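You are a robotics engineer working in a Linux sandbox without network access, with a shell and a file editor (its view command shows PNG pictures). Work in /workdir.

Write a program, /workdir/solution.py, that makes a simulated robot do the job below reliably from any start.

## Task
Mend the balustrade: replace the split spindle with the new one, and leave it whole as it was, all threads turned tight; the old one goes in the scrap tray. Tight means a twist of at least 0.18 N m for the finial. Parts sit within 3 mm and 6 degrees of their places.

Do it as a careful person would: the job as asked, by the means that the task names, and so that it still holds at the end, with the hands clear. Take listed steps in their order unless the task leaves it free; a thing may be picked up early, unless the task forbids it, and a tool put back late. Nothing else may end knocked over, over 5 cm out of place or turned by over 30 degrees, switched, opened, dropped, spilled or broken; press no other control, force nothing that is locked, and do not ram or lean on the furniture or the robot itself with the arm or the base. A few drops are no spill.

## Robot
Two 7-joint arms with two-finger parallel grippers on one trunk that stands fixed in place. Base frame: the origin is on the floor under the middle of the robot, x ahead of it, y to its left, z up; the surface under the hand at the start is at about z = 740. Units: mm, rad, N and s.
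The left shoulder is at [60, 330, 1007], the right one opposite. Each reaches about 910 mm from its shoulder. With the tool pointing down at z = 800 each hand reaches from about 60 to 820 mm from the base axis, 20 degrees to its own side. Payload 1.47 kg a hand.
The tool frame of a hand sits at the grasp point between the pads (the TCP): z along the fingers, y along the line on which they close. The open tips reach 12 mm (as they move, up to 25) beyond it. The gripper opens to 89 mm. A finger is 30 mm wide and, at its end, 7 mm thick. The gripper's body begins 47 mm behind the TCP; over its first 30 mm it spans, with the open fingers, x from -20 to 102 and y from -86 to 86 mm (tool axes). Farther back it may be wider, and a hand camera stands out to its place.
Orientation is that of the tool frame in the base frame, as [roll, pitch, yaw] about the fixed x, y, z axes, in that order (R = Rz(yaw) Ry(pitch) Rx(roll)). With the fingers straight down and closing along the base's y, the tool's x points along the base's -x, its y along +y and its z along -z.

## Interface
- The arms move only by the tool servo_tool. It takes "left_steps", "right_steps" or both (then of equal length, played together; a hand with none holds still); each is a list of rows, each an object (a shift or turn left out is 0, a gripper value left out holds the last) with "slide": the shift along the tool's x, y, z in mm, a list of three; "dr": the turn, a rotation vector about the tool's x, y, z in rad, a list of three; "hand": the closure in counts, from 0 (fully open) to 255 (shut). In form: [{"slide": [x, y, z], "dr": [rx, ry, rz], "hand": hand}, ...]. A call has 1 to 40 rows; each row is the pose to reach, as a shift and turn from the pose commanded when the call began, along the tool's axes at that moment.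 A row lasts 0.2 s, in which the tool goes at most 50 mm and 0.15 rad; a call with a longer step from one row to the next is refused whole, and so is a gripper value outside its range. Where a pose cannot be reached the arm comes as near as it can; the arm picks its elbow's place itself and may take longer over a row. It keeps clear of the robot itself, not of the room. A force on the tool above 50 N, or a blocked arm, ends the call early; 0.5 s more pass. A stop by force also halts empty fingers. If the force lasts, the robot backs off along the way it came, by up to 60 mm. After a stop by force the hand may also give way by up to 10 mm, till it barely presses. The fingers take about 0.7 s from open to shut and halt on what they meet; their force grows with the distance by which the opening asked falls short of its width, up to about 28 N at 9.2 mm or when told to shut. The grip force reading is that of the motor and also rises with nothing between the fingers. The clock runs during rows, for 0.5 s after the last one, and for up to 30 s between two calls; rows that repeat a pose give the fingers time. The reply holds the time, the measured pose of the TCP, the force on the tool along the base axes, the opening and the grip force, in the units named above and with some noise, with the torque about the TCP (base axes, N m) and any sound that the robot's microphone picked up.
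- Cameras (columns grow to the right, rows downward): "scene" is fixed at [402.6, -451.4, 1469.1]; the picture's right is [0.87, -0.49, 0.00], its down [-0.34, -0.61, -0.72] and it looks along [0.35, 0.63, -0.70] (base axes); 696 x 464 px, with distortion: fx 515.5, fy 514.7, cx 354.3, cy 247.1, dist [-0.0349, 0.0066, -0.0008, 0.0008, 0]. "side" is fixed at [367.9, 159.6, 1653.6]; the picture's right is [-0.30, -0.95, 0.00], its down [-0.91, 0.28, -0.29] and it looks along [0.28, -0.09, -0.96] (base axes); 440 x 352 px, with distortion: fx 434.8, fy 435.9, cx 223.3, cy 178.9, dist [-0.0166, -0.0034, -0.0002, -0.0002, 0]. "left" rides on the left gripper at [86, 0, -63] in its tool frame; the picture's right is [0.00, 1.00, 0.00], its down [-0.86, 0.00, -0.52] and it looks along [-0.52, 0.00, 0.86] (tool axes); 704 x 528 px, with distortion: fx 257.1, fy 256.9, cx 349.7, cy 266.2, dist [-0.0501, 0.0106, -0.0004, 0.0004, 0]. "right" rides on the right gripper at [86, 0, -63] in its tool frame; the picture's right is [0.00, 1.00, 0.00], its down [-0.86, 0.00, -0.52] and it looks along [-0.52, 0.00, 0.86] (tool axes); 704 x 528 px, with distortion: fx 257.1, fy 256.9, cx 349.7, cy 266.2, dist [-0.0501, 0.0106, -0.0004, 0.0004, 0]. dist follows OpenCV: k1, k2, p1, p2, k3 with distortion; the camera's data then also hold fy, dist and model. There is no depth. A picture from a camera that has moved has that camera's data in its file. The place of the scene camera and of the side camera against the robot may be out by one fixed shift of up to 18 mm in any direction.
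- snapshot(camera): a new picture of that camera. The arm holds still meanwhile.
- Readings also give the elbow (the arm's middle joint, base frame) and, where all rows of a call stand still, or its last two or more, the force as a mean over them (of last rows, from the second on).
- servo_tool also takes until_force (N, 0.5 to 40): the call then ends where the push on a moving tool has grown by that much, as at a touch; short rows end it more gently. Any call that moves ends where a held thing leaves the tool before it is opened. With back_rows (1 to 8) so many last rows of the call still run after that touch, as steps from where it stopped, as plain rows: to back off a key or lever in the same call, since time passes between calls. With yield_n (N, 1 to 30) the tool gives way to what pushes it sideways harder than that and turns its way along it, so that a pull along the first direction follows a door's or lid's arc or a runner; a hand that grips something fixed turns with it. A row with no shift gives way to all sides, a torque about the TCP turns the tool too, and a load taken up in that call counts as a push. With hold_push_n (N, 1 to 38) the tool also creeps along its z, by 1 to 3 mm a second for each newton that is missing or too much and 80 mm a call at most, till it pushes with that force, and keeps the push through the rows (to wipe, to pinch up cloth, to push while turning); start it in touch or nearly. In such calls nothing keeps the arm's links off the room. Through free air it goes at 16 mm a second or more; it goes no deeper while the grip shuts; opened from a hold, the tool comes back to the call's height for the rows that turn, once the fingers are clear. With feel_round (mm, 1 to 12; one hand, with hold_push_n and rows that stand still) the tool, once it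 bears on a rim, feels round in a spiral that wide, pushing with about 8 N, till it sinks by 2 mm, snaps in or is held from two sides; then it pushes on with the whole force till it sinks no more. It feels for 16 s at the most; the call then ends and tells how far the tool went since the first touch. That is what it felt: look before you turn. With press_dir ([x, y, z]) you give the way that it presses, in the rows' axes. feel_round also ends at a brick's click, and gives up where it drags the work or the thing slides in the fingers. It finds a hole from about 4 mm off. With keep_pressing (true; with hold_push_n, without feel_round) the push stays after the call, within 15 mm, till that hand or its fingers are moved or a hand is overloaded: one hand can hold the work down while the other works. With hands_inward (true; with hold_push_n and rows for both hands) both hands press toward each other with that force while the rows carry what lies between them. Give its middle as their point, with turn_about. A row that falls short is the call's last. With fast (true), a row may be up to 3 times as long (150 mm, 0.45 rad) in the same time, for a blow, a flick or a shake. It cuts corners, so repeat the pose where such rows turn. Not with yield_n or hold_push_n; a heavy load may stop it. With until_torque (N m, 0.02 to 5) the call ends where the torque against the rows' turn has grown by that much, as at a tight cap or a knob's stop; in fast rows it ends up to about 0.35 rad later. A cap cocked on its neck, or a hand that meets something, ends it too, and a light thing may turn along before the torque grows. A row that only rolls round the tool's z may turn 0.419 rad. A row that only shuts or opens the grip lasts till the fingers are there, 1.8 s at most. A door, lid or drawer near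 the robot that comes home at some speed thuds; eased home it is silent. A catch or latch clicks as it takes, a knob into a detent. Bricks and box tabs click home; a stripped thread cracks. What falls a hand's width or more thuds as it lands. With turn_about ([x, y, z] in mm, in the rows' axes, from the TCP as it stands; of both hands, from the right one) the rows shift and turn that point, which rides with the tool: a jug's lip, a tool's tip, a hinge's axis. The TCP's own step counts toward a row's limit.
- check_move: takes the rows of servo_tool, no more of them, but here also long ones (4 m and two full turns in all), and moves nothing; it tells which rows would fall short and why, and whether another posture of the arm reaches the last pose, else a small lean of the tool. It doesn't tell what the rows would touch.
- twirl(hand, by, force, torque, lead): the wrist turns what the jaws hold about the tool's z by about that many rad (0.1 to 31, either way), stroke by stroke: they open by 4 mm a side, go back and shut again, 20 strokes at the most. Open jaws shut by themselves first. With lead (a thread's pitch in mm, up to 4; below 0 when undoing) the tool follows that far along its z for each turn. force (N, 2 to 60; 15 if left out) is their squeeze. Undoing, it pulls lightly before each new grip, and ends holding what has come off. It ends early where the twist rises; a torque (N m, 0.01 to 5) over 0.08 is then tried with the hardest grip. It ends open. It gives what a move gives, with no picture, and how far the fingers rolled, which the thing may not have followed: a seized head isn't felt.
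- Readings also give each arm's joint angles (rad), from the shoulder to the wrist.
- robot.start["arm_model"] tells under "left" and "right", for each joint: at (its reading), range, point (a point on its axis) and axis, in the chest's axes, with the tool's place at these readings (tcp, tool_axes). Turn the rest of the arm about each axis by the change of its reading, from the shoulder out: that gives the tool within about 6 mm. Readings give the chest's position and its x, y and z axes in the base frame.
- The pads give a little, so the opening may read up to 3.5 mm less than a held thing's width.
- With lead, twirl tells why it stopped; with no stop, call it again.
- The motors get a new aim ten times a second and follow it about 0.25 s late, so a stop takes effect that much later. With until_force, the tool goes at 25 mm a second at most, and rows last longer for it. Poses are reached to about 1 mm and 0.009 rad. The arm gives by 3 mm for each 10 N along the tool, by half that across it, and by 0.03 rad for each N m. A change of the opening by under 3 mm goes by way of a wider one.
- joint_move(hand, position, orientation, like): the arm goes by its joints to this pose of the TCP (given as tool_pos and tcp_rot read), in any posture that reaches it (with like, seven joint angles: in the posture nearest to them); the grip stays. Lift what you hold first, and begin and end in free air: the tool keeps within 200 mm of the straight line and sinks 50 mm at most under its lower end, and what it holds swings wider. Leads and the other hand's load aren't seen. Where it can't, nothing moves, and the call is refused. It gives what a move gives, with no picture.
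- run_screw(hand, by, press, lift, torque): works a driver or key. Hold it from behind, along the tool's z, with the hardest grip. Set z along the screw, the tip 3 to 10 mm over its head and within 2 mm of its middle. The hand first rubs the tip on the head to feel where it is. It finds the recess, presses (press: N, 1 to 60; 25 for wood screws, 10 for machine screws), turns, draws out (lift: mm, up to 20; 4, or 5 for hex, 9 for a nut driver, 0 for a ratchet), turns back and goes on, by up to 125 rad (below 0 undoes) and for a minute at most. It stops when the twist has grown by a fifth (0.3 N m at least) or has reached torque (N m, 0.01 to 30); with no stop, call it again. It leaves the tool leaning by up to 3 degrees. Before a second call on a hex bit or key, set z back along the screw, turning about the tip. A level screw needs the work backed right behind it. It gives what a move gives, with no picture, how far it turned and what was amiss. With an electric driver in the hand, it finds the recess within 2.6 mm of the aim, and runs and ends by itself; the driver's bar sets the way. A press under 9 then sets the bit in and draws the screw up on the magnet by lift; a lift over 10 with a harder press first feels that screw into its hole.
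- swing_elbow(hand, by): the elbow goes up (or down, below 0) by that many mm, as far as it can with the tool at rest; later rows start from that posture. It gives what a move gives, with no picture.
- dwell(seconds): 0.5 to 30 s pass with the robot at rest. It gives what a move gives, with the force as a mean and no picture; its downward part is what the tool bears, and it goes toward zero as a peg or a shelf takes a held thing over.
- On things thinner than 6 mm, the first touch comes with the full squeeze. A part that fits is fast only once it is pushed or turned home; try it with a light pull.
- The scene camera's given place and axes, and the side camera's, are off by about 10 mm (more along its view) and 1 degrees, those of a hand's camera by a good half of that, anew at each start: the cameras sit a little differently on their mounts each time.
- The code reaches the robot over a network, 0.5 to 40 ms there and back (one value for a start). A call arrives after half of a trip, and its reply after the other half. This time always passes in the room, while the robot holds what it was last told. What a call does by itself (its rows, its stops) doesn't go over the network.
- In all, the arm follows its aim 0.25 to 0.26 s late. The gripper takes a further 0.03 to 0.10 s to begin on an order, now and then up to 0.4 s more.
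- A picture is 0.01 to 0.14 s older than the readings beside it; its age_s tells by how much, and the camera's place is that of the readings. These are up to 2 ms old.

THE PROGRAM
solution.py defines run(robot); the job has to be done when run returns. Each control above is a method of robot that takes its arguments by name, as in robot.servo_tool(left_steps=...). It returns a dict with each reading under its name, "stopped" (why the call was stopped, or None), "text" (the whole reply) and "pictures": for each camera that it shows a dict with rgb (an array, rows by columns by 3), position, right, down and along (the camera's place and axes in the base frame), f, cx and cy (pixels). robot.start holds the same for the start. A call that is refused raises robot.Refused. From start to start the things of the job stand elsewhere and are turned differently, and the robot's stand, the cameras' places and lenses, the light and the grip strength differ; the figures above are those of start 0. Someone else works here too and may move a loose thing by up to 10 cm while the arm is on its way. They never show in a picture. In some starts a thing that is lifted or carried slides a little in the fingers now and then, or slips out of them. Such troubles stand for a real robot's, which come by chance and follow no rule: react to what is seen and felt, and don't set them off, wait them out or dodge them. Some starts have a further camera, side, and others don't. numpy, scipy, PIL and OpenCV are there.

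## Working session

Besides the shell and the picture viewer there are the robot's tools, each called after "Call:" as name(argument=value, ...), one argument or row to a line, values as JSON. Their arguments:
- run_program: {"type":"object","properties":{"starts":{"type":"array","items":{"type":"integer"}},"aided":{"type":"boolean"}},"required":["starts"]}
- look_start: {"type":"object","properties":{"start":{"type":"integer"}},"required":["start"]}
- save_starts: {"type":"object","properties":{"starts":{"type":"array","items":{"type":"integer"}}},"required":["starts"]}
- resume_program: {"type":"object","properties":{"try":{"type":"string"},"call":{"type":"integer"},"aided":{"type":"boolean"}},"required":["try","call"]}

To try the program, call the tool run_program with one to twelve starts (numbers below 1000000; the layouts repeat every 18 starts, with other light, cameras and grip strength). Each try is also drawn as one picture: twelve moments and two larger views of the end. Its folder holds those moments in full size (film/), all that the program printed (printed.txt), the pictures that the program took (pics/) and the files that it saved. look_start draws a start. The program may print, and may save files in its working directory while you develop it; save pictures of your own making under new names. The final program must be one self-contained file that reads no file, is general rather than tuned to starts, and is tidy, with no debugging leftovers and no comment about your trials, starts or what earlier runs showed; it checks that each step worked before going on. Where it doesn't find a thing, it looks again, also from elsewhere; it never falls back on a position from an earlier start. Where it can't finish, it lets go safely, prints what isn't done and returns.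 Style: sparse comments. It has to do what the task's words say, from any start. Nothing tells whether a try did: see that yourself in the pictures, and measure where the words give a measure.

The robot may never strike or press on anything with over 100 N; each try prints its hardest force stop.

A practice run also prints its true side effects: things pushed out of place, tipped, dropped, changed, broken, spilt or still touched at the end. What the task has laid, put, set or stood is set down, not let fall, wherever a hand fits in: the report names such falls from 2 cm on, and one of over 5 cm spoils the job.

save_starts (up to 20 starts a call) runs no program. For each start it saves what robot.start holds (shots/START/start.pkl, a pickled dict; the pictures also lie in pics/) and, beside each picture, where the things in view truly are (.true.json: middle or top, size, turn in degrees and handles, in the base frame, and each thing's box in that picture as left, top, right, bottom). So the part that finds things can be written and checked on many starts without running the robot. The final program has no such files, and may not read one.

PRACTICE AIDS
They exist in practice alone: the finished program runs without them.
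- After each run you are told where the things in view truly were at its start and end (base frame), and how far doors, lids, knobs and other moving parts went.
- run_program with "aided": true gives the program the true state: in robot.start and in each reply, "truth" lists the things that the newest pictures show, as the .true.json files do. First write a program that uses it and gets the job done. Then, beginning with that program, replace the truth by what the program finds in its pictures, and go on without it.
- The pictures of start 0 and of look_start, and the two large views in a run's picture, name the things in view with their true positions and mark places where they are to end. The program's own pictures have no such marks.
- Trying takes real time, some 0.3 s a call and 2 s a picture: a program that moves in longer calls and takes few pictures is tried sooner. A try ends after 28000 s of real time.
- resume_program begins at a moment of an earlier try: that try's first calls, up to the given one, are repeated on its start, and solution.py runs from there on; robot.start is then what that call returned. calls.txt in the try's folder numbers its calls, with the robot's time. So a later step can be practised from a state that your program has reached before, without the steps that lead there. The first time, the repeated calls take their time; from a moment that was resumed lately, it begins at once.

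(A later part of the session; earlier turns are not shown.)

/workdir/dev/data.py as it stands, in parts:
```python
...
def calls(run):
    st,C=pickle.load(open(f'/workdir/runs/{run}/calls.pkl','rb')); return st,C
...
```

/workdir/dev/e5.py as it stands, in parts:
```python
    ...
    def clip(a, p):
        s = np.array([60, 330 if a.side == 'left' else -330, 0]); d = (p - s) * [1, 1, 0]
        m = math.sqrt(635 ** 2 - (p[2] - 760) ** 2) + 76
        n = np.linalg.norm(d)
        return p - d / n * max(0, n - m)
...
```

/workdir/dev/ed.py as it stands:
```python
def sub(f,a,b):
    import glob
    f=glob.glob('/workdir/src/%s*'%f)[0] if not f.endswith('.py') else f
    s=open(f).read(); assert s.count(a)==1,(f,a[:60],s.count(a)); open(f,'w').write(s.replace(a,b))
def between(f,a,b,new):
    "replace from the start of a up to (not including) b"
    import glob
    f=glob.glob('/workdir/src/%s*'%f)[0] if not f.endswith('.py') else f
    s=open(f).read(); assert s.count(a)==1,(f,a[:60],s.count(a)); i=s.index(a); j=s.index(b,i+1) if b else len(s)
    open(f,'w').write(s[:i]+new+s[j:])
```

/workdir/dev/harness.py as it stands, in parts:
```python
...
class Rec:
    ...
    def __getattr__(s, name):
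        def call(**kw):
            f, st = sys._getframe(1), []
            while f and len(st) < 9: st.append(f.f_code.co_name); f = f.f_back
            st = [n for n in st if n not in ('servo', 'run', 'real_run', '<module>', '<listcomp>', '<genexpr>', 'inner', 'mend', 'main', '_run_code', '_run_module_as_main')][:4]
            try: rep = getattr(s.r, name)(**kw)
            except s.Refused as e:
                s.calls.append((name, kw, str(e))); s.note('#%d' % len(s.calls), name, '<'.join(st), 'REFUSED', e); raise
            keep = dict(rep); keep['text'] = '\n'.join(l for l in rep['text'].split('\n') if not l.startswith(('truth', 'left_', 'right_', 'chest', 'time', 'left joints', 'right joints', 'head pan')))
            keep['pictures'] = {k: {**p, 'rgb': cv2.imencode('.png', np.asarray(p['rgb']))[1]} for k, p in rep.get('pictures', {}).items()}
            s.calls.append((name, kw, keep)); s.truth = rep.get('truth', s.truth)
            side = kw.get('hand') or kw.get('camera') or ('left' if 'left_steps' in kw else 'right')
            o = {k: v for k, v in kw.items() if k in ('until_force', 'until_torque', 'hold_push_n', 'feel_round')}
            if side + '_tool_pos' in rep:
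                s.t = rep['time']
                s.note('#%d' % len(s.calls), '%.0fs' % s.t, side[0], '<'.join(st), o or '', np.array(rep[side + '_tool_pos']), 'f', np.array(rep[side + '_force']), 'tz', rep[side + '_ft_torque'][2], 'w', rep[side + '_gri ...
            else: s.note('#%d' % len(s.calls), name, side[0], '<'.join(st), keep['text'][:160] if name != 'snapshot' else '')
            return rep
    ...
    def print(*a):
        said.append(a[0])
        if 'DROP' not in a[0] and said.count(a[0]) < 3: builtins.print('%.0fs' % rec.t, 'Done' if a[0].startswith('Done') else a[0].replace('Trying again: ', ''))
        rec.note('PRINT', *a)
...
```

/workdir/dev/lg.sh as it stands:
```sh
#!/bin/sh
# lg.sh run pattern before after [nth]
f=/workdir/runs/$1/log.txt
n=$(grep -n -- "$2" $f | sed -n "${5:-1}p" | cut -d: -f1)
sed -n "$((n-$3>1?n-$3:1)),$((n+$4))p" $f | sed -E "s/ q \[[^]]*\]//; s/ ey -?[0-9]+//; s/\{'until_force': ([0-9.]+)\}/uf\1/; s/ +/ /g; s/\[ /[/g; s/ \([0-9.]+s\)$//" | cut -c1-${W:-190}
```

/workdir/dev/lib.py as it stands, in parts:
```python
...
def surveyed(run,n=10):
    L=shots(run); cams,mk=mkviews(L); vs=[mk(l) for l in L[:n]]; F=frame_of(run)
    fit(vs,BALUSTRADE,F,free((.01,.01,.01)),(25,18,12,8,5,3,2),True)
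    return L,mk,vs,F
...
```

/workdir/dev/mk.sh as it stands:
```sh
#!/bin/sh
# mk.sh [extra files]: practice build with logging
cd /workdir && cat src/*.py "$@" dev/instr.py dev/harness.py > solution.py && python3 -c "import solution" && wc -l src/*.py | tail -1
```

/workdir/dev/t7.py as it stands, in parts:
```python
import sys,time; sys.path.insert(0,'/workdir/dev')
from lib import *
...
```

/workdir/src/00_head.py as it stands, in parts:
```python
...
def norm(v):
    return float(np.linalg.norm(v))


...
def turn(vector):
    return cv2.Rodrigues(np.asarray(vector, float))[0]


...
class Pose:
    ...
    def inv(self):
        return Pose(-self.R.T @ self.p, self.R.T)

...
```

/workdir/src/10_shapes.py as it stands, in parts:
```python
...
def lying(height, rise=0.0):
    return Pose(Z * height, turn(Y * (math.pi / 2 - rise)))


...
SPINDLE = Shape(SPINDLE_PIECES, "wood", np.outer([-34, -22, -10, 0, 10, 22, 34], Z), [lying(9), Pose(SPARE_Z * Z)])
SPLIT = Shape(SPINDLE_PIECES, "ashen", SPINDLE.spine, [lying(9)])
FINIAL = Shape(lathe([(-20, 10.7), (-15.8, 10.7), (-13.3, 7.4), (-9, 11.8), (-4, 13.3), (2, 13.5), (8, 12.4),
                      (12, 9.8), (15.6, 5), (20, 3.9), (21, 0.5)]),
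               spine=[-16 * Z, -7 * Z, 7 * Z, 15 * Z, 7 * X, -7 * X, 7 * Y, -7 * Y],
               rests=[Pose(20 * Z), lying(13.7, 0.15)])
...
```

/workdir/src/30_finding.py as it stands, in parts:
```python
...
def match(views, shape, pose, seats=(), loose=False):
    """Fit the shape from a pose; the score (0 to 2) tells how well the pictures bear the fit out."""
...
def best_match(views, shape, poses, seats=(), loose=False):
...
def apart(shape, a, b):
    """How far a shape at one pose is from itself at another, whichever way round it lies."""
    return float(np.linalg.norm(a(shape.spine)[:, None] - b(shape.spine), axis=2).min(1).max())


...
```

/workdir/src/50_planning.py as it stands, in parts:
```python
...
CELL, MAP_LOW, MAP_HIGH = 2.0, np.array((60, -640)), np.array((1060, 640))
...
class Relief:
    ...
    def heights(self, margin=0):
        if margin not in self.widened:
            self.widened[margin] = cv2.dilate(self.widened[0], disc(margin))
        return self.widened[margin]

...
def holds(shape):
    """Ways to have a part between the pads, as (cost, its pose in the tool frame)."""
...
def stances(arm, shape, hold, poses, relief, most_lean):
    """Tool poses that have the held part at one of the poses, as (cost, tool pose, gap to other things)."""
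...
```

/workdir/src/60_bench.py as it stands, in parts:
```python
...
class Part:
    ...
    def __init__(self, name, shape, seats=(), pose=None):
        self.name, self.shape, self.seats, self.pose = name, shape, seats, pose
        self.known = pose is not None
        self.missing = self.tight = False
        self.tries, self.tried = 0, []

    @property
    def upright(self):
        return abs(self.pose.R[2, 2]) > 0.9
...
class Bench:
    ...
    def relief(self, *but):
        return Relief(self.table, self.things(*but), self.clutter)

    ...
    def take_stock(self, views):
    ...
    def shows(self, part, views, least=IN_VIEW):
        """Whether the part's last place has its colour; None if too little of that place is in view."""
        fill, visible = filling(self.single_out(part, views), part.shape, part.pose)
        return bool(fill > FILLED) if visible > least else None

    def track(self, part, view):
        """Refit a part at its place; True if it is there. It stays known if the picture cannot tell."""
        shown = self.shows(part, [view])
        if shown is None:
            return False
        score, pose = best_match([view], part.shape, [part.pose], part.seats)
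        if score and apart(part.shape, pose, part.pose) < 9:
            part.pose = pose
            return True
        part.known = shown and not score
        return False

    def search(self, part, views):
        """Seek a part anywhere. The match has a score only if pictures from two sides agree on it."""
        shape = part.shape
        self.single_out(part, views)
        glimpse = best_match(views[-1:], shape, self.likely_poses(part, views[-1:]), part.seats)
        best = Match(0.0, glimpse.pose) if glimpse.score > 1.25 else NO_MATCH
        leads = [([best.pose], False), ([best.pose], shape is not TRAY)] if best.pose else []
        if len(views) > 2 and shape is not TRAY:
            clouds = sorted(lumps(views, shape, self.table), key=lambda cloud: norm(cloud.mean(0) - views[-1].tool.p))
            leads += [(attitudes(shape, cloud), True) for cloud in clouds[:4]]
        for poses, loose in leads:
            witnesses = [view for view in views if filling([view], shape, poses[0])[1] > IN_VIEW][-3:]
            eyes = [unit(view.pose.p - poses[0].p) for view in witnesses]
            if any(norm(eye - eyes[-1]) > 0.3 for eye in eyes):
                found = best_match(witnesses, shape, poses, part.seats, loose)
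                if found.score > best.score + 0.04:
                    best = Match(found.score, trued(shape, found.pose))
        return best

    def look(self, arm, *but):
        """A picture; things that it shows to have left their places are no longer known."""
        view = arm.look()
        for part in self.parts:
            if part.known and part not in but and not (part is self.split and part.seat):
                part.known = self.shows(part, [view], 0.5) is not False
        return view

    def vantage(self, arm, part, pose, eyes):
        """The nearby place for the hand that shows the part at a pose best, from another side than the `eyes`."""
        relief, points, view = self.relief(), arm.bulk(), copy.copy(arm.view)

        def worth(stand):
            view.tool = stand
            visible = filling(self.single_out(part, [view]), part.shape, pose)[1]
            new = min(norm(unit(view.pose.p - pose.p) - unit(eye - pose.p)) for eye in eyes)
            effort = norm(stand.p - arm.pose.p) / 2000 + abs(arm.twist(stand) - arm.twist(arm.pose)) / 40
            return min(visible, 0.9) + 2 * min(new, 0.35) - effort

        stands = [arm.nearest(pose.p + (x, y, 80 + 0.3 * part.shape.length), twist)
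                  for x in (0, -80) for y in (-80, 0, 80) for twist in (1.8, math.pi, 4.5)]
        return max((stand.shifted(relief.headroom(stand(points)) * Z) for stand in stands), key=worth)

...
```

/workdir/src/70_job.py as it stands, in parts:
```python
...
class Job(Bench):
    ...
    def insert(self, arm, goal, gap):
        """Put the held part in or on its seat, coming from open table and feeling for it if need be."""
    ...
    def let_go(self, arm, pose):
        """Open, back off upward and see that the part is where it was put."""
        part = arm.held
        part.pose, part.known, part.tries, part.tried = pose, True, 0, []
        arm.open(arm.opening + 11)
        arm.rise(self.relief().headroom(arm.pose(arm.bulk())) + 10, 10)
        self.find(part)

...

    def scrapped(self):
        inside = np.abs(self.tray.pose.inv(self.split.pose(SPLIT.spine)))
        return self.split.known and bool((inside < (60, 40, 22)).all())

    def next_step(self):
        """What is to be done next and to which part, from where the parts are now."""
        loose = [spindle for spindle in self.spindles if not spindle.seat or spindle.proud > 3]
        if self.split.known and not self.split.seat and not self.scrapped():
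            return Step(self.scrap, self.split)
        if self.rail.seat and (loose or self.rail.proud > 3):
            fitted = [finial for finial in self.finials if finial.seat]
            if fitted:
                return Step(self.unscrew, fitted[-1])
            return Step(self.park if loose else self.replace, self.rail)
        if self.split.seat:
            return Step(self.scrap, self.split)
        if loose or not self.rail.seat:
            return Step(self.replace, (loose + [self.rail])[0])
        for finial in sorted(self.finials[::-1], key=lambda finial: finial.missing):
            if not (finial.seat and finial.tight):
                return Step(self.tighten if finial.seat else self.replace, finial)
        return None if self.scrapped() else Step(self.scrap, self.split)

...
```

```bash
cd /workdir; W=170 sh dev/lg.sh 017_start14 "does not stay put" 28 0 1; echo; W=170 sh dev/lg.sh 017_start10 "does not stay put" 22 0 1
```

```text
#361 591s l open<fetch<replace<attempt [452.1 82. 938.7] f [0. -0.3 0. ] tz 0.01 w 42.5 
#362 594s l follow<travel<travel<fetch [533.1 83.9 835.9] f [0.3 -0.6 -0.1] tz 0.01 w 42.5 
#363 snapshot l look<look<fetch<replace 
TRACK rail gone [532.8 84.1 746.7] ax[0 0 100] yaw 92 [85, 94, 87, 71] ERR [-0.2 0.1 0.7] true yaw -88.0 tilt 0
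STEP find rail
#364 snapshot l look<look<find<round_up 
SEARCH rail 0.00 [537. -25.9 746.7] ax[0 0 100] yaw 92 [92, 90] ERR [4. -109.9 0.7] true yaw -88.0 tilt 0
#365 598s l follow<travel<travel<find [536.6 -25.5 939. ] f [0.4 1.1 0.2] tz 0.01 w 42.5 
#366 snapshot l look<look<find<round_up 
SEARCH rail 0.00 [532.4 84.1 746.7] ax[0 0 100] yaw 92 [94, 92] ERR [-0.6 0.1 0.7] true yaw -88.0 tilt 0
#367 601s l follow<travel<travel<find [454.6 85.9 936.9] f [0.6 -0.2 0.2] tz 0.03 w 42.5 
#368 snapshot l look<look<find<round_up 
SEARCH rail 1.75 [532.8 83.9 746.7] ax[0 0 100] yaw 92 [91, 91] ERR [-0.2 -0.1 0.7] true yaw -88.0 tilt 0
#369 check_move l reaches<plan<fetch<replace every row is in reach
GRASP left hold [0. 0. 20.8] pick [532.8 83.9 767.5] ax[0 0 -100] yaw -88 tw 2.1 place [609.9 90.3 869.5] ax[0 0 -100] yaw -90 tw 2.0 open 43
#370 605s l open<fetch<replace<attempt [454.6 85.7 936.9] f [0.4 -0.5 -0.6] tz -0.01 w 42.5 
#371 607s l follow<travel<travel<fetch [531.5 84.1 839.9] f [-0.4 -0.2 0.4] tz -0.02 w 42.5 
#372 snapshot l look<look<fetch<replace 
TRACK rail gone [532.8 83.9 746.7] ax[0 0 100] yaw 92 [86, 95, 88, 73] ERR [-0.2 -0.1 0.7] true yaw -88.0 tilt 0
STEP find rail
#373 snapshot l look<look<find<round_up 
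SEARCH rail 0.00 [537.1 -25.4 746.7] ax[0 0 100] yaw 92 [93, 92] ERR [4.1 -109.4 0.7] true yaw -88.0 tilt 0
#374 611s l follow<travel<travel<find [537.4 -26. 938.3] f [-0.2 -0.3 0.1] tz 0.02 w 42.5 
#375 snapshot l look<look<find<round_up 
SEARCH rail 0.00 [532.5 83.8 746.7] ax[0 0 100] yaw 92 [94, 92] ERR [-0.5 -0.2 0.7] true yaw -88.0 tilt 0
#376 614s l follow<travel<travel<find [451.5 83.5 936. ] f [-0.1 0.8 -0.6] tz 0.04 w 42.5 
#377 snapshot l look<look<find<round_up 
SEARCH rail 1.74 [532.8 84. 746.7] ax[0 0 100] yaw 92 [91, 91] ERR [-0.2 0. 0.7] true yaw -88.0 tilt 0
PRINT Trying again: the rail does not stay put.

GRASP left hold [0. 0. 13.8] pick [405.8 7.3 767.4] ax[11 9 -99] yaw -141 tw 1.5 place [410. 10. 768.9] ax[0 0 -100] yaw -140 tw 1.4 open 68
#517 1016s l open<fetch<park<replace [400. 260.2 1039.7] f [0.3 -0.4 -0.1] tz -0.02 w 68.6 
#518 1022s l follow<travel<travel<fetch [405.2 6.7 783. ] f [0.2 -0.6 0.4] tz -0.04 w 68.6 
#519 snapshot l look<look<fetch<park 
TRACK finial OK [407.3 8.4 753.7] ax[-78 -63 1] yaw -141 [91, 25, 68, 48] ERR [1.3 0.4 -0.3] true yaw -51.0 tilt 90
STEP find split spindle
#520 snapshot l look<look<find<round_up 
SEARCH split spindle 0.00 None [49, 44]
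#521 1026s l follow<travel<travel<find [384.8 -9.3 951.3] f [-0.3 -0.9 -0.2] tz 0.01 w 68.6 
#522 snapshot l look<look<find<round_up 
SEARCH split spindle 0.00 None [35, 32]
#523 1031s l follow<travel<travel<find [386.6 -8.7 950.1] f [-0.3 0.5 0.5] tz -0.01 w 68.6 
#524 snapshot l look<look<find<round_up 
SEARCH split spindle 0.00 [753.1 -122.4 753.4] ax[97 25 0] yaw 15 [80, 55] ERR [4.1 -2.4 0.4] true yaw 108.0 tilt 90
#525 1036s l follow<travel<travel<withdraw [398.7 260.5 1039.3] f [-1.1 0.1 -0.3] tz 0.02 w 68.6 
#526 1037s l unwind<withdraw<engage<travel [400.3 259.9 1040.1] f [-0.1 -0.4 0.1] tz 0.0 w 68.6 
#527 1042s r follow<travel<travel<find [672.9 -123.7 865.2] f [-0.2 -0.3 -0.1] tz 0.0 w 53.2 
#528 snapshot r look<look<find<round_up 
SEARCH split spindle 1.52 [748.2 -120.1 753.4] ax[95 31 0] yaw 18 [75, 72] ERR [-0.8 -0.1 0.4] true yaw 108.0 tilt 90
#529 1046s r follow<travel<travel<find [668.3 -119.4 860.5] f [0.5 -0.3 0.1] tz 0.0 w 53.2 
#530 snapshot r look<look<find<round_up 
SEARCH split spindle 1.63 [748.1 -119.7 754.1] ax[95 31 -1] yaw -162 [76, 76] ERR [-0.9 0.3 1.1] true yaw 108.0 tilt 90
PRINT Trying again: the finial does not stay put.
```

```bash
cd /workdir; grep -E "STEP|DROP|PRINT|GRASP|SEARCH.* 1\.[0-9]" runs/017_start6/log.txt | sed -n '/DROP new spindle/,$p' | sed -E 's/ +/ /g' | cut -c1-170 | head -60
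```

```text
DROP new spindle [556. 33.8 830.8] ax[ 0 -1 100] yaw -135
PRINT Trying again: DROP new spindle.
STEP find new spindle
SEARCH new spindle 1.89 [545.5 69.5 749.3] ax[ 5 100 0] yaw 87 [98, 98] ERR [-0.5 -0.5 0.3] true yaw 177.0 tilt 90 (0.3s)
STEP find spindle
SEARCH spindle 1.87 [642.2 116.8 749.3] ax[ -5 100 0] yaw 93 [98, 98] ERR [-0.8 -0.2 0.3] true yaw -177.0 tilt 90 (0.9s)
STEP replace spindle
GRASP None (0.2s)
STEP park spindle
GRASP None (0.2s)
STEP drag spindle
STEP find spindle
SEARCH spindle 1.88 [647.9 116.7 749.3] ax[ -5 100 0] yaw 93 [97, 97] ERR [-0.1 -0.3 0.3] true yaw -177.0 tilt 90 (0.3s)
STEP replace spindle
GRASP None (0.2s)
STEP park spindle
GRASP None (0.1s)
STEP drag spindle
STEP find spindle
SEARCH spindle 1.86 [654.8 116.9 749.3] ax[ -5 100 0] yaw 93 [97, 96] ERR [-0.2 -0.1 0.3] true yaw -177.0 tilt 90 (0.4s)
STEP replace spindle
GRASP None (0.2s)
STEP park spindle
GRASP None (0.2s)
STEP drag spindle
STEP find spindle
SEARCH spindle 1.68 [666. 100.1 749.3] ax[ -3 100 0] yaw 92 [96, 85] ERR [0. 0.1 0.3] true yaw 2.0 tilt 90 (0.4s)
STEP replace spindle
GRASP None (0.3s)
STEP park spindle
GRASP left hold [ 3. 0. 20.] pick [666.1 98.7 769.5] ax[ -1 22 -98] yaw -88 tw 2.0 place [388.9 19. 770.5] ax[ 16 15 -98] yaw -137 tw 1.6 open 32 (0.4s)
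STEP find spindle
STEP replace spindle
GRASP right hold [-9. 0. 21.] pick [385.3 16.2 771.4] ax[ 45 43 -78] yaw 43 tw 3.2 place [587.8 35.2 811.3] ax[ 78 0 -62] yaw -180 tw 0.8 open 39 (0.4s)
DROP spindle [575.2 35.5 828.5] ax[22 0 98] yaw -0
PRINT Trying again: DROP spindle.
STEP find spindle
SEARCH spindle 1.35 [680.1 132.1 753. ] ax[ 89 -43 -16] yaw 154 [100, 66] ERR [ 1.1 -6.9 4. ] true yaw 52.0 tilt 90 (1.0s)
SEARCH spindle 1.86 [679.1 138.5 749.3] ax[-79 61 0] yaw 142 [98, 97] ERR [ 0.1 -0.5 0.3] true yaw 52.0 tilt 90 (1.3s)
STEP find split spindle
SEARCH split spindle 1.29 [ 692. -135.2 789.1] ax[ 23 -89 -40] yaw 104 [79, 59] ERR [-33. 36.8 36.1] true yaw 135.0 tilt 90 (1.3s)
SEARCH split spindle 1.71 [ 724.1 -172.2 753.3] ax[71 71 0] yaw 45 [89, 83] ERR [-0.9 -0.2 0.3] true yaw 135.0 tilt 90 (1.4s)
SEARCH split spindle 1.56 [ 724.3 -172. 752.9] ax[71 71 2] yaw 45 [71, 70] ERR [-0.7 -0. -0.1] true yaw 135.0 tilt 90 (1.1s)
SEARCH split spindle 1.60 [ 724.3 -172. 752. ] ax[70 71 0] yaw -135 [74, 74] ERR [-0.7 0. -1. ] true yaw 135.0 tilt 90 (1.4s)
STEP replace spindle
GRASP None (0.2s)
STEP park spindle
GRASP None (0.2s)
STEP drag spindle
STEP find spindle
SEARCH spindle 1.84 [673.1 119.1 749.3] ax[-80 61 0] yaw 143 [97, 96] ERR [0.1 0.1 0.3] true yaw 53.0 tilt 90 (0.3s)
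STEP replace spindle
GRASP None (0.1s)
STEP park spindle
GRASP None (0.1s)
STEP drag spindle
STEP find spindle
SEARCH spindle 1.90 [675.5 122.5 749.3] ax[-80 61 0] yaw 143 [98, 98] ERR [-0.5 0.5 0.3] true yaw 53.0 tilt 90 (0.3s)
STEP replace spindle
GRASP None (0.1s)
```

```bash
cd /workdir; ls runs/017_start6 runs/017_start6/film; grep -E "STEP|DROP|PRINT|GRASP|SEARCH.* 1\.[0-9]" runs/017_start11/log.txt | sed -n '/STEP replace rail/,$p' | sed -E 's/ +/ /g' | cut -c1-150 | head -42
```

```text
runs/017_start6:
calls.pkl
calls.txt
film
film.png
log.txt
pics
printed.txt
solution.py

runs/017_start6/film:
00_0s.png
01_35s.png
02_66s.png
03_104s.png
04_134s.png
05_192s.png
06_240s.png
07_337s.png
08_421s.png
09_595s.png
10_698s.png
11_790s.png
STEP replace rail
GRASP None (0.0s)
STEP park rail
GRASP None (0.0s)
STEP drag rail
STEP find rail
SEARCH rail 1.85 [523.7 90.3 767.3] ax[11 9 99] yaw 86 [90, 78] ERR [-0.3 0.3 1.3] true yaw -94.0 tilt 8 (0.7s)
STEP replace rail
GRASP left hold [ 0. 0. 20.8] pick [526. 92.2 787.8] ax[-11 -9 -99] yaw -94 tw 1.9 place [609.9 90.4 869.6] ax[ 0 0 -100] yaw -90 tw 2.0 open 43 (0.1s
PRINT Trying again: the fingers met something above the rail.
STEP replace rail
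GRASP left hold [ 0. 0. 20.8] pick [526.1 92.2 787.8] ax[-11 -9 -99] yaw 86 tw 5.1 place [609.9 90.4 869.6] ax[ 0 0 -100] yaw 90 tw 5.1 open 43 (0.1s)
DROP rail [564.9 91.3 895.5] ax[ 6 5 100] yaw 88
PRINT Trying again: DROP rail.
STEP find rail
SEARCH rail 1.80 [560.7 90.5 768.2] ax[ 0 0 100] yaw 91 [88, 82] ERR [-0.3 -0.5 0.2] true yaw -89.0 tilt 6 (1.0s)
STEP find finial
SEARCH finial 1.87 [504.8 240.5 760.3] ax[ 0 0 100] yaw 0 [97, 97] ERR [-0.2 0.5 0.3] true yaw -42.0 tilt 0 (0.6s)
STEP replace rail
GRASP None (0.0s)
STEP park rail
GRASP None (0.0s)
STEP drag rail
STEP find rail
SEARCH rail 1.83 [540.9 90.4 765.2] ax[ 9 10 99] yaw 92 [88, 75] ERR [-0.1 -0.6 0.2] true yaw -88.0 tilt 8 (0.8s)
STEP replace rail
GRASP None (0.0s)
STEP park rail
GRASP None (0.0s)
STEP drag rail
STEP find rail
SEARCH rail 1.86 [554.6 91.5 763.5] ax[33 9 94] yaw 95 [89, 89] ERR [-0.4 -0.5 0.5] true yaw -85.0 tilt 21 (3.7s)
STEP replace rail
GRASP None (0.0s)
STEP park rail
GRASP None (0.0s)
STEP drag rail
STEP find rail
SEARCH rail 1.83 [545.5 91.1 765.2] ax[13 10 99] yaw 96 [88, 74] ERR [-0.5 0.1 1.2] true yaw -84.0 tilt 8 (1.0s)
STEP replace rail
GRASP None (0.0s)
STEP park rail
```

```bash
cd /workdir; cat dev/ed.py; cat > /tmp/e.py <<'EOF'
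import sys; sys.path.insert(0,'/workdir/dev')
from ed import *
sub('60', """        self.tries, self.tried = 0, []

    @property
    def upright""", """        self.tries, self.tried, self.doubts = 0, [], []

    def doubt(self, eye):
        \"\"\"It seems to have left its place, unless a picture from there has said so wrongly before.\"\"\"
        if all(norm(eye - old_eye) > 25 or norm(self.pose.p - place) > 6 for old_eye, place in self.doubts):
            self.doubts.append((eye, self.pose.p))
            self.known = False

    @property
    def upright""")
between('60', "    def track(self, part, view):", "    def search(self", '''    def track(self, part, view):
        """Refit a part at its place; True if it is there. It stays known if the picture cannot tell."""
        shown = self.shows(part, [view])
        if shown is None:
            return False
        score, pose = match([view], part.shape, part.pose, part.seats)
        if part.shape is FINIAL:
            score, pose = best_match([view], FINIAL, [part.pose], part.seats)
        if score and apart(part.shape, pose, part.pose) < 9:
            part.pose = pose
            return True
        if score or not shown:
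            part.doubt(view.pose.p)
        return False

''')
between('60', "    def look(self, arm, *but):", "    def vantage(", '''    def scrapped(self):
        inside = np.abs(self.tray.pose.inv(self.split.pose(SPLIT.spine)))
        return self.split.known and bool((inside < (60, 40, 22)).all())

    def look(self, arm, *but):
        """A picture; things that it shows to have left their places are no longer known."""
        view = arm.look()
        if self.split.seat or (self.tray.known and self.scrapped()):
            but += (self.split,)
        for part in self.parts:
            if part.known and part not in but and self.shows(part, [view], 0.5) is False:
                part.doubt(view.pose.p)
        return view

''')
between('70', "    def scrapped(self):", "    def next_step(", "")
sub('70', "part.pose, part.known, part.tries, part.tried = pose, True, 0, []", "part.pose, part.known = pose, True\n        part.tries, part.tried, part.doubts = 0, [], []")
EOF
python3 /tmp/e.py; sed -n '/def track/,/def search/p' src/60_bench.py | head -5; grep -n "def next_step" -B3 src/70_job.py
```

```text
def sub(f,a,b):
    import glob
    f=glob.glob('/workdir/src/%s*'%f)[0] if not f.endswith('.py') else f
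    s=open(f).read(); assert s.count(a)==1,(f,a[:60],s.count(a)); open(f,'w').write(s.replace(a,b))
def between(f,a,b,new):
    "replace from the start of a up to (not including) b"
    import glob
    f=glob.glob('/workdir/src/%s*'%f)[0] if not f.endswith('.py') else f
    s=open(f).read(); assert s.count(a)==1,(f,a[:60],s.count(a)); i=s.index(a); j=s.index(b,i+1) if b else len(s)
    open(f,'w').write(s[:i]+new+s[j:])
    def track(self, part, view):
        """Refit a part at its place; True if it is there. It stays known if the picture cannot tell."""
        shown = self.shows(part, [view])
        if shown is None:
            return False
287-            raise Trouble("the finial is tight but not down on the rail")
288-        finial.tight = True
289-
290:    def next_step(self):
```

```bash
cd /workdir; cat > /tmp/e.py <<'EOF'
import sys; sys.path.insert(0,'/workdir/dev')
from ed import *
sub('/workdir/dev/harness.py', "            f, st = sys._getframe(1), []\n", "            if s.t > 1700: raise RuntimeError('time cap')\n            f, st = sys._getframe(1), []\n")
EOF
python3 /tmp/e.py; sh dev/mk.sh
```

```text
 1538 total
```

Call:
run_program(
  starts=[20,34,35,24,27,28,29,32,33,36,57,40],
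  aided=true,
)

```text
start 20: the program ran to its end; ended at 723 s after 415 calls; force stops 0; side effects: none; picture: runs/018_start20/film.png
truly, at the start (base frame, mm): spindle middle [610.0, 200.0, 805.0], turned -90.0 degrees; spindle middle [610.0, 145.0, 805.0], turned -90.0 degrees; spindle middle [610.0, 90.0, 805.0], turned -90.0 degrees; spindle middle [570.0, -172.0, 793.0], turned -90.0 degrees; spindle middle [610.0, -20.0, 805.0], turned -90.0 degrees; top rail middle [610.0, 90.0, 848.0], turned -90.0 degrees; finial middle [610.0, 255.0, 875.0], turned -90.0 degrees; finial middle [610.0, -75.0, 875.0], turned -90.0 degrees; split spindle middle [610.0, 35.0, 805.0], turned -90.0 degrees; scrap tray top [734.0, -170.0, 744.0], turned 86.0 degrees
truly, at the end (base frame, mm): spindle middle [610.0, 200.0, 805.0], turned -90.0 degrees; spindle middle [610.0, 145.0, 805.0], turned -90.0 degrees; spindle middle [610.0, 90.0, 805.0], turned -90.0 degrees; spindle middle [610.0, 36.0, 805.0], turned -60.0 degrees; spindle middle [610.0, -20.0, 805.0], turned -90.0 degrees; top rail middle [611.0, 90.0, 848.0], turned -90.0 degrees; finial middle [610.0, 255.0, 875.0], turned -122.0 degrees; finial middle [610.0, -75.0, 875.0], turned -88.0 degrees; split spindle middle [731.0, -167.0, 753.0], turned 100.0 degrees; scrap tray top [734.0, -170.0, 744.0], turned 86.0 degrees; copper cup pull middle [630.0, -290.0, 752.0], turned 0.0 degrees; copper cup pull middle [630.0, -365.0, 752.0], turned 0.0 degrees
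159s the finial left the fingers.
723s Done

start 34: the program ran to its end; ended at 695 s after 410 calls; force stops 0; side effects: none; picture: runs/018_start34/film.png
truly, at the start (base frame, mm): spindle middle [610.0, 200.0, 805.0], turned -90.0 degrees; spindle middle [610.0, 145.0, 805.0], turned -90.0 degrees; spindle middle [610.0, 90.0, 805.0], turned -90.0 degrees; spindle middle [570.0, -172.0, 793.0], turned -90.0 degrees; spindle middle [610.0, -20.0, 805.0], turned -90.0 degrees; top rail middle [610.0, 90.0, 848.0], turned -90.0 degrees; finial middle [610.0, 255.0, 875.0], turned -90.0 degrees; finial middle [610.0, -75.0, 875.0], turned -90.0 degrees; split spindle middle [610.0, 35.0, 805.0], turned -90.0 degrees; scrap tray top [677.0, -153.0, 744.0], turned -75.0 degrees
truly, at the end (base frame, mm): spindle middle [610.0, 200.0, 805.0], turned -90.0 degrees; spindle middle [610.0, 145.0, 805.0], turned -90.0 degrees; spindle middle [610.0, 90.0, 805.0], turned -90.0 degrees; spindle middle [609.0, 36.0, 805.0], turned -60.0 degrees; spindle middle [610.0, -20.0, 805.0], turned -90.0 degrees; top rail middle [610.0, 90.0, 848.0], turned -90.0 degrees; finial middle [610.0, 255.0, 875.0], turned -97.0 degrees; finial middle [610.0, -75.0, 875.0], turned -88.0 degrees; split spindle middle [680.0, -158.0, 753.0], turned 133.0 degrees; scrap tray top [677.0, -153.0, 744.0], turned -75.0 degrees; copper cup pull middle [630.0, -290.0, 752.0], turned 0.0 degrees; copper cup pull middle [630.0, -365.0, 752.0], turned 0.0 degrees; scrap tray middle [677.0, -153.0, 751.0], turned -75.0 degrees
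695s Done

start 35: the program ran to its end; ended at 703 s after 411 calls; force stops 0; side effects: none; picture: runs/018_start35/film.png
truly, at the start (base frame, mm): spindle middle [610.0, 250.0, 805.0], turned -90.0 degrees; spindle middle [610.0, 195.0, 805.0], turned -90.0 degrees; spindle middle [610.0, 140.0, 805.0], turned -90.0 degrees; spindle middle [570.0, -122.0, 793.0], turned -90.0 degrees; spindle middle [610.0, 30.0, 805.0], turned -90.0 degrees; top rail middle [610.0, 140.0, 848.0], turned -90.0 degrees; finial middle [610.0, 305.0, 875.0], turned -90.0 degrees; finial middle [610.0, -25.0, 875.0], turned -90.0 degrees; split spindle middle [610.0, 85.0, 805.0], turned -90.0 degrees; scrap tray top [801.0, -107.0, 744.0], turned -77.0 degrees; copper cup pull middle [630.0, -240.0, 752.0], turned 0.0 degrees; copper cup pull middle [630.0, -315.0, 752.0], turned 0.0 degrees; scrap tray middle [801.0, -107.0, 751.0], turned -77.0 degrees; leaflet middle [816.0, 194.0, 873.0], turned -100.0 degrees; unwaxed cup pull middle [780.0, -289.0, 752.0], turned -86.0 degrees
truly, at the end (base frame, mm): spindle middle [610.0, 250.0, 805.0], turned -90.0 degrees; spindle middle [610.0, 195.0, 805.0], turned -90.0 degrees; spindle middle [610.0, 140.0, 805.0], turned -90.0 degrees; spindle middle [610.0, 85.0, 805.0], turned -90.0 degrees; spindle middle [610.0, 30.0, 805.0], turned -90.0 degrees; top rail middle [610.0, 139.0, 848.0], turned -90.0 degrees; finial middle [610.0, 305.0, 875.0], turned -87.0 degrees; finial middle [610.0, -25.0, 875.0], turned -90.0 degrees; split spindle middle [797.0, -107.0, 753.0], turned 104.0 degrees; scrap tray top [801.0, -107.0, 744.0], turned -77.0 degrees; copper cup pull middle [630.0, -240.0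, 752.0], turned 0.0 degrees; copper cup pull middle [630.0, -315.0, 752.0], turned 0.0 degrees
703s Done

start 24: the program ran to its end; ended at 702 s after 415 calls; force stops 0; side effects: none; picture: runs/018_start24/film.png
truly, at the start (base frame, mm): spindle middle [610.0, 200.0, 805.0], turned -90.0 degrees; spindle middle [610.0, 145.0, 805.0], turned -90.0 degrees; spindle middle [610.0, 90.0, 805.0], turned -90.0 degrees; spindle middle [570.0, -172.0, 793.0], turned -90.0 degrees; spindle middle [610.0, -20.0, 805.0], turned -90.0 degrees; top rail middle [610.0, 90.0, 848.0], turned -90.0 degrees; finial middle [610.0, 255.0, 875.0], turned -90.0 degrees; finial middle [610.0, -75.0, 875.0], turned -90.0 degrees; split spindle middle [610.0, 35.0, 805.0], turned -90.0 degrees; scrap tray top [726.0, -173.0, 744.0], turned -74.0 degrees; copper cup pull middle [630.0, -290.0, 752.0], turned 0.0 degrees; scrap tray middle [726.0, -173.0, 751.0], turned -74.0 degrees; copper cup pull middle [630.0, -365.0, 752.0], turned 0.0 degrees
truly, at the end (base frame, mm): spindle middle [610.0, 200.0, 805.0], turned -90.0 degrees; spindle middle [610.0, 145.0, 805.0], turned -90.0 degrees; spindle middle [610.0, 90.0, 805.0], turned -90.0 degrees; spindle middle [610.0, 35.0, 805.0], turned -60.0 degrees; spindle middle [610.0, -20.0, 805.0], turned -90.0 degrees; top rail middle [610.0, 91.0, 848.0], turned -90.0 degrees; finial middle [610.0, 255.0, 875.0], turned -97.0 degrees; finial middle [610.0, -75.0, 875.0], turned -87.0 degrees; split spindle middle [723.0, -171.0, 753.0], turned 107.0 degrees; scrap tray top [726.0, -173.0, 744.0], turned -74.0 degrees; copper cup pull middle [630.0, -290.0, 752.0], turned 0.0 degrees; copper cup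 pull middle [630.0, -365.0, 752.0], turned 0.0 degrees; scrap tray middle [726.0, -173.0, 751.0], turned -74.0 degrees
702s Done

start 27: the program ran to its end; ended at 735 s after 417 calls; force stops 0; side effects: none; picture: runs/018_start27/film.png
truly, at the start (base frame, mm): spindle middle [610.0, 200.0, 805.0], turned -90.0 degrees; spindle middle [610.0, 145.0, 805.0], turned -90.0 degrees; spindle middle [610.0, 90.0, 805.0], turned -90.0 degrees; spindle middle [570.0, -172.0, 793.0], turned -90.0 degrees; spindle middle [610.0, -20.0, 805.0], turned -90.0 degrees; top rail middle [610.0, 90.0, 848.0], turned -90.0 degrees; finial middle [610.0, 255.0, 875.0], turned -90.0 degrees; finial middle [610.0, -75.0, 875.0], turned -90.0 degrees; split spindle middle [610.0, 35.0, 805.0], turned -90.0 degrees; scrap tray top [420.0, -14.0, 744.0], turned 29.0 degrees; scrap tray middle [420.0, -14.0, 751.0], turned 29.0 degrees; leaflet middle [775.0, 64.0, 873.0], turned -90.0 degrees
truly, at the end (base frame, mm): spindle middle [610.0, 200.0, 805.0], turned -90.0 degrees; spindle middle [610.0, 145.0, 805.0], turned -90.0 degrees; spindle middle [610.0, 90.0, 805.0], turned -90.0 degrees; spindle middle [610.0, 35.0, 805.0], turned -60.0 degrees; spindle middle [610.0, -20.0, 805.0], turned -90.0 degrees; top rail middle [610.0, 90.0, 848.0], turned -90.0 degrees; finial middle [610.0, 255.0, 875.0], turned -96.0 degrees; finial middle [610.0, -75.0, 875.0], turned -88.0 degrees; split spindle middle [415.0, -16.0, 753.0], turned -180.0 degrees; scrap tray top [420.0, -14.0, 744.0], turned 29.0 degrees; copper cup pull middle [630.0, -290.0, 752.0], turned 0.0 degrees; scrap tray middle [420.0, -14.0, 751.0], turned 29.0 degrees; copper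 cup pull middle [630.0, -365.0, 752.0], turned 0.0 degrees
735s Done

start 28: the program ran to its end; ended at 723 s after 411 calls; force stops 0; side effects: none; picture: runs/018_start28/film.png
truly, at the start (base frame, mm): spindle middle [660.0, 250.0, 805.0], turned -90.0 degrees; spindle middle [660.0, 195.0, 805.0], turned -90.0 degrees; spindle middle [660.0, 140.0, 805.0], turned -90.0 degrees; spindle middle [620.0, -122.0, 793.0], turned -90.0 degrees; spindle middle [660.0, 30.0, 805.0], turned -90.0 degrees; top rail middle [660.0, 140.0, 848.0], turned -90.0 degrees; finial middle [660.0, 305.0, 875.0], turned -90.0 degrees; finial middle [660.0, -25.0, 875.0], turned -90.0 degrees; split spindle middle [660.0, 85.0, 805.0], turned -90.0 degrees; scrap tray top [749.0, -120.0, 744.0], turned -86.0 degrees
truly, at the end (base frame, mm): spindle middle [660.0, 250.0, 805.0], turned -90.0 degrees; spindle middle [660.0, 195.0, 805.0], turned -90.0 degrees; spindle middle [660.0, 140.0, 805.0], turned -90.0 degrees; spindle middle [660.0, 85.0, 805.0], turned -101.0 degrees; spindle middle [660.0, 30.0, 805.0], turned -90.0 degrees; top rail middle [660.0, 140.0, 848.0], turned -90.0 degrees; finial middle [660.0, 305.0, 875.0], turned -85.0 degrees; finial middle [660.0, -25.0, 875.0], turned -95.0 degrees; split spindle middle [748.0, -120.0, 753.0], turned 123.0 degrees; scrap tray top [749.0, -120.0, 744.0], turned -86.0 degrees; copper cup pull middle [680.0, -240.0, 752.0], turned 0.0 degrees; copper cup pull middle [680.0, -315.0, 752.0], turned 0.0 degrees
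272s the finial left the fingers.
723s Done

start 29: the program ran to its end; ended at 687 s after 403 calls; force stops 0; side effects: none; picture: runs/018_start29/film.png
truly, at the start (base frame, mm): spindle middle [610.0, 200.0, 805.0], turned -90.0 degrees; spindle middle [610.0, 145.0, 805.0], turned -90.0 degrees; spindle middle [610.0, 90.0, 805.0], turned -90.0 degrees; spindle middle [570.0, -172.0, 793.0], turned -90.0 degrees; spindle middle [610.0, -20.0, 805.0], turned -90.0 degrees; top rail middle [610.0, 90.0, 848.0], turned -90.0 degrees; finial middle [610.0, 255.0, 875.0], turned -90.0 degrees; finial middle [610.0, -75.0, 875.0], turned -90.0 degrees; split spindle middle [610.0, 35.0, 805.0], turned -90.0 degrees; scrap tray top [479.0, 50.0, 744.0], turned -135.0 degrees; scrap tray middle [479.0, 50.0, 751.0], turned -135.0 degrees
truly, at the end (base frame, mm): spindle middle [610.0, 200.0, 805.0], turned -90.0 degrees; spindle middle [610.0, 145.0, 805.0], turned -90.0 degrees; spindle middle [610.0, 90.0, 805.0], turned -90.0 degrees; spindle middle [610.0, 35.0, 805.0], turned -46.0 degrees; spindle middle [610.0, -20.0, 805.0], turned -90.0 degrees; top rail middle [611.0, 89.0, 848.0], turned -90.0 degrees; finial middle [610.0, 255.0, 875.0], turned -97.0 degrees; finial middle [610.0, -75.0, 875.0], turned -86.0 degrees; split spindle middle [479.0, 51.0, 753.0], turned 74.0 degrees; scrap tray top [479.0, 50.0, 744.0], turned -135.0 degrees; scrap tray middle [479.0, 50.0, 751.0], turned -135.0 degrees; copper cup pull middle [630.0, -290.0, 752.0], turned 0.0 degrees; copper cup pull middle [630.0, -365.0, 752.0], turned 0.0 degrees
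687s Done

start 32: the program ran to its end; ended at 709 s after 421 calls; force stops 0; side effects: none; picture: runs/018_start32/film.png
truly, at the start (base frame, mm): spindle middle [610.0, 200.0, 805.0], turned -90.0 degrees; spindle middle [610.0, 145.0, 805.0], turned -90.0 degrees; spindle middle [610.0, 90.0, 805.0], turned -90.0 degrees; spindle middle [570.0, -172.0, 793.0], turned -90.0 degrees; spindle middle [610.0, -20.0, 805.0], turned -90.0 degrees; top rail middle [610.0, 90.0, 848.0], turned -90.0 degrees; finial middle [610.0, 255.0, 875.0], turned -90.0 degrees; finial middle [610.0, -75.0, 875.0], turned -90.0 degrees; split spindle middle [610.0, 35.0, 805.0], turned -90.0 degrees; scrap tray top [407.0, 58.0, 744.0], turned 14.0 degrees; scrap tray middle [407.0, 58.0, 751.0], turned 14.0 degrees; copper cup pull middle [630.0, -290.0, 752.0], turned 0.0 degrees
truly, at the end (base frame, mm): spindle middle [610.0, 200.0, 805.0], turned -90.0 degrees; spindle middle [610.0, 145.0, 805.0], turned -90.0 degrees; spindle middle [610.0, 90.0, 805.0], turned -90.0 degrees; spindle middle [611.0, 35.0, 805.0], turned -60.0 degrees; spindle middle [610.0, -20.0, 805.0], turned -90.0 degrees; top rail middle [611.0, 90.0, 848.0], turned -90.0 degrees; finial middle [610.0, 255.0, 875.0], turned -100.0 degrees; finial middle [610.0, -75.0, 875.0], turned -88.0 degrees; split spindle middle [408.0, 56.0, 753.0], turned 166.0 degrees; scrap tray top [407.0, 58.0, 744.0], turned 14.0 degrees; scrap tray middle [407.0, 58.0, 751.0], turned 14.0 degrees; copper cup pull middle [630.0, -290.0, 752.0], turned 0.0 degrees; copper cup pull middle [630.0, -365.0, 752.0], turned 0.0 degrees; leaflet middle [793.0, 227.0, 873.0], turned -104.0 degrees
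709s Done

start 33: the program ran to its end; ended at 781 s after 468 calls; force stops 0; side effects: none; picture: runs/018_start33/film.png
truly, at the start (base frame, mm): spindle middle [610.0, 200.0, 805.0], turned -90.0 degrees; spindle middle [610.0, 145.0, 805.0], turned -90.0 degrees; spindle middle [610.0, 90.0, 805.0], turned -90.0 degrees; spindle middle [570.0, -172.0, 793.0], turned -90.0 degrees; spindle middle [610.0, -20.0, 805.0], turned -90.0 degrees; top rail middle [610.0, 90.0, 848.0], turned -90.0 degrees; finial middle [610.0, 255.0, 875.0], turned -90.0 degrees; finial middle [610.0, -75.0, 875.0], turned -90.0 degrees; split spindle middle [610.0, 35.0, 805.0], turned -90.0 degrees; scrap tray top [686.0, -148.0, 744.0], turned -59.0 degrees
truly, at the end (base frame, mm): spindle middle [610.0, 200.0, 805.0], turned -90.0 degrees; spindle middle [610.0, 145.0, 805.0], turned -90.0 degrees; spindle middle [610.0, 90.0, 805.0], turned -90.0 degrees; spindle middle [610.0, 36.0, 805.0], turned -60.0 degrees; spindle middle [610.0, -20.0, 805.0], turned -90.0 degrees; top rail middle [609.0, 90.0, 848.0], turned -90.0 degrees; finial middle [610.0, 255.0, 875.0], turned -92.0 degrees; finial middle [610.0, -75.0, 875.0], turned -86.0 degrees; split spindle middle [685.0, -142.0, 753.0], turned 104.0 degrees; scrap tray top [686.0, -148.0, 744.0], turned -59.0 degrees; copper cup pull middle [630.0, -290.0, 752.0], turned 0.0 degrees; copper cup pull middle [630.0, -365.0, 752.0], turned 0.0 degrees; scrap tray middle [686.0, -148.0, 751.0], turned -59.0 degrees
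305s the rail left the fingers.
343s the split spindle left the fingers.
781s Done

start 36: the program ran to its end; ended at 727 s after 420 calls; force stops 0; side effects: none; picture: runs/018_start36/film.png
truly, at the start (base frame, mm): spindle middle [610.0, 200.0, 805.0], turned -90.0 degrees; spindle middle [610.0, 145.0, 805.0], turned -90.0 degrees; spindle middle [610.0, 90.0, 805.0], turned -90.0 degrees; spindle middle [570.0, -172.0, 793.0], turned -90.0 degrees; spindle middle [610.0, -20.0, 805.0], turned -90.0 degrees; top rail middle [610.0, 90.0, 848.0], turned -90.0 degrees; finial middle [610.0, 255.0, 875.0], turned -90.0 degrees; finial middle [610.0, -75.0, 875.0], turned -90.0 degrees; split spindle middle [610.0, 35.0, 805.0], turned -90.0 degrees; scrap tray top [698.0, 80.0, 744.0], turned 4.0 degrees
truly, at the end (base frame, mm): spindle middle [610.0, 201.0, 805.0], turned -89.0 degrees; spindle middle [610.0, 145.0, 805.0], turned -90.0 degrees; spindle middle [610.0, 90.0, 805.0], turned -90.0 degrees; spindle middle [610.0, 35.0, 805.0], turned -60.0 degrees; spindle middle [610.0, -20.0, 805.0], turned -90.0 degrees; top rail middle [610.0, 90.0, 848.0], turned -90.0 degrees; finial middle [610.0, 255.0, 875.0], turned -101.0 degrees; finial middle [610.0, -75.0, 875.0], turned -91.0 degrees; split spindle middle [674.0, 82.0, 753.0], turned -12.0 degrees; scrap tray top [698.0, 80.0, 744.0], turned 4.0 degrees; copper cup pull middle [630.0, -290.0, 752.0], turned 0.0 degrees; copper cup pull middle [630.0, -365.0, 752.0], turned 0.0 degrees
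397s the rail left the fingers.
726s Done

start 57: the program ran to its end; ended at 710 s after 421 calls; force stops 0; side effects: none; picture: runs/018_start57/film.png
truly, at the start (base frame, mm): spindle middle [660.0, 300.0, 805.0], turned -90.0 degrees; spindle middle [660.0, 245.0, 805.0], turned -90.0 degrees; spindle middle [660.0, 190.0, 805.0], turned -90.0 degrees; spindle middle [620.0, -72.0, 793.0], turned -90.0 degrees; spindle middle [660.0, 80.0, 805.0], turned -90.0 degrees; top rail middle [660.0, 190.0, 848.0], turned -90.0 degrees; finial middle [660.0, 355.0, 875.0], turned -90.0 degrees; finial middle [660.0, 25.0, 875.0], turned -90.0 degrees; split spindle middle [660.0, 135.0, 805.0], turned -90.0 degrees; scrap tray top [790.0, -69.0, 744.0], turned -30.0 degrees
truly, at the end (base frame, mm): spindle middle [660.0, 300.0, 805.0], turned -90.0 degrees; spindle middle [660.0, 245.0, 805.0], turned -90.0 degrees; spindle middle [660.0, 190.0, 805.0], turned -90.0 degrees; spindle middle [660.0, 135.0, 805.0], turned -60.0 degrees; spindle middle [660.0, 80.0, 805.0], turned -90.0 degrees; top rail middle [660.0, 189.0, 848.0], turned -90.0 degrees; finial middle [660.0, 355.0, 875.0], turned -68.0 degrees; finial middle [660.0, 25.0, 875.0], turned -93.0 degrees; split spindle middle [787.0, -68.0, 753.0], turned 123.0 degrees; scrap tray top [790.0, -69.0, 744.0], turned -30.0 degrees; copper cup pull middle [680.0, -265.0, 752.0], turned 0.0 degrees; copper cup pull middle [680.0, -190.0, 752.0], turned 0.0 degrees
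710s Done

start 40: the program ran to its end; ended at 716 s after 426 calls; force stops 0; side effects: none; picture: runs/018_start40/film.png
truly, at the start (base frame, mm): spindle middle [610.0, 250.0, 805.0], turned -90.0 degrees; spindle middle [610.0, 195.0, 805.0], turned -90.0 degrees; spindle middle [610.0, 140.0, 805.0], turned -90.0 degrees; spindle middle [570.0, -122.0, 793.0], turned -90.0 degrees; spindle middle [610.0, 30.0, 805.0], turned -90.0 degrees; top rail middle [610.0, 140.0, 848.0], turned -90.0 degrees; finial middle [610.0, 305.0, 875.0], turned -90.0 degrees; finial middle [610.0, -25.0, 875.0], turned -90.0 degrees; split spindle middle [610.0, 85.0, 805.0], turned -90.0 degrees; scrap tray top [733.0, -138.0, 744.0], turned -91.0 degrees; copper cup pull middle [630.0, -240.0, 752.0], turned 0.0 degrees; copper cup pull middle [630.0, -315.0, 752.0], turned 0.0 degrees; scrap tray middle [733.0, -138.0, 751.0], turned -91.0 degrees
truly, at the end (base frame, mm): spindle middle [610.0, 250.0, 805.0], turned -90.0 degrees; spindle middle [610.0, 195.0, 805.0], turned -90.0 degrees; spindle middle [610.0, 140.0, 805.0], turned -90.0 degrees; spindle middle [610.0, 85.0, 805.0], turned -90.0 degrees; spindle middle [610.0, 30.0, 805.0], turned -90.0 degrees; top rail middle [611.0, 139.0, 848.0], turned -90.0 degrees; finial middle [610.0, 305.0, 875.0], turned -89.0 degrees; finial middle [610.0, -25.0, 875.0], turned -90.0 degrees; split spindle middle [731.0, -136.0, 753.0], turned 103.0 degrees; scrap tray top [733.0, -138.0, 744.0], turned -91.0 degrees; copper cup pull middle [630.0, -240.0, 752.0], turned 0.0 degrees; copper cup pull middle [630.0, -315.0, 752.0], turned 0.0 degrees
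716s Done
```

```bash
cd /workdir; mkdir -p dev/keep; cat src/*.py > dev/keep/run018_clean.py
cat >> dev/lib.py <<'EOF'
class FakeRobot:
    class Refused(Exception): pass
    def __init__(s,start): s.start=start
def mkjob(run):
    "a Job as after take_stock, offline"
    L,mk,vs,F=surveyed(run); job=Job(FakeRobot(calls(run)[0])); job.frame=F; job.table=740.
    job.round_up=lambda: False
    job.take_stock(vs); return job,L,mk,vs
def show_relief(job,out='/workdir/v/a.png',box=(300,900,-350,450)):
    h=job.relief().heights(); a=((np.array(box[:2])-MAP_LOW[0])/CELL).astype(int); b=((np.array(box[2:])-MAP_LOW[1])/CELL).astype(int)
    im=cv2.applyColorMap(np.clip(h[a[0]:a[1],b[0]:b[1]][::-1,::-1]*1.6,0,255).astype(np.uint8),cv2.COLORMAP_TURBO)
    if out: cv2.imwrite(out,im)
    return im
EOF
cat > /tmp/t.py <<'EOF'
import sys; sys.path.insert(0,'/workdir/dev')
from lib import *
job,L,mk,vs=mkjob('017_start6')
job.rail.pose=Pose((516,90,746.5),turn(Z*math.pi/2))
for f,y in zip(job.finials,(-50,230)): f.pose=Pose((450,y,760))
job.split.known=False
sp=job.spindles[1]; sp.pose=Pose((675.5,122.5,749.3),turn(Z*math.radians(143))@lying(0).R)
r=job.relief(sp)
for arm in job.arms:
  for cost,hold in holds(SPINDLE):
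    s=stances(arm,SPINDLE,hold,[sp.pose],r,1.0)
    if s: print(arm.side,hold.p,hold.R[:,2],[(round(c,1),g,t.R[:,2].round(2)) for c,t,g in s[:2]])
show_relief(job)
EOF
python3 /tmp/t.py
```

```text
(no output)
```

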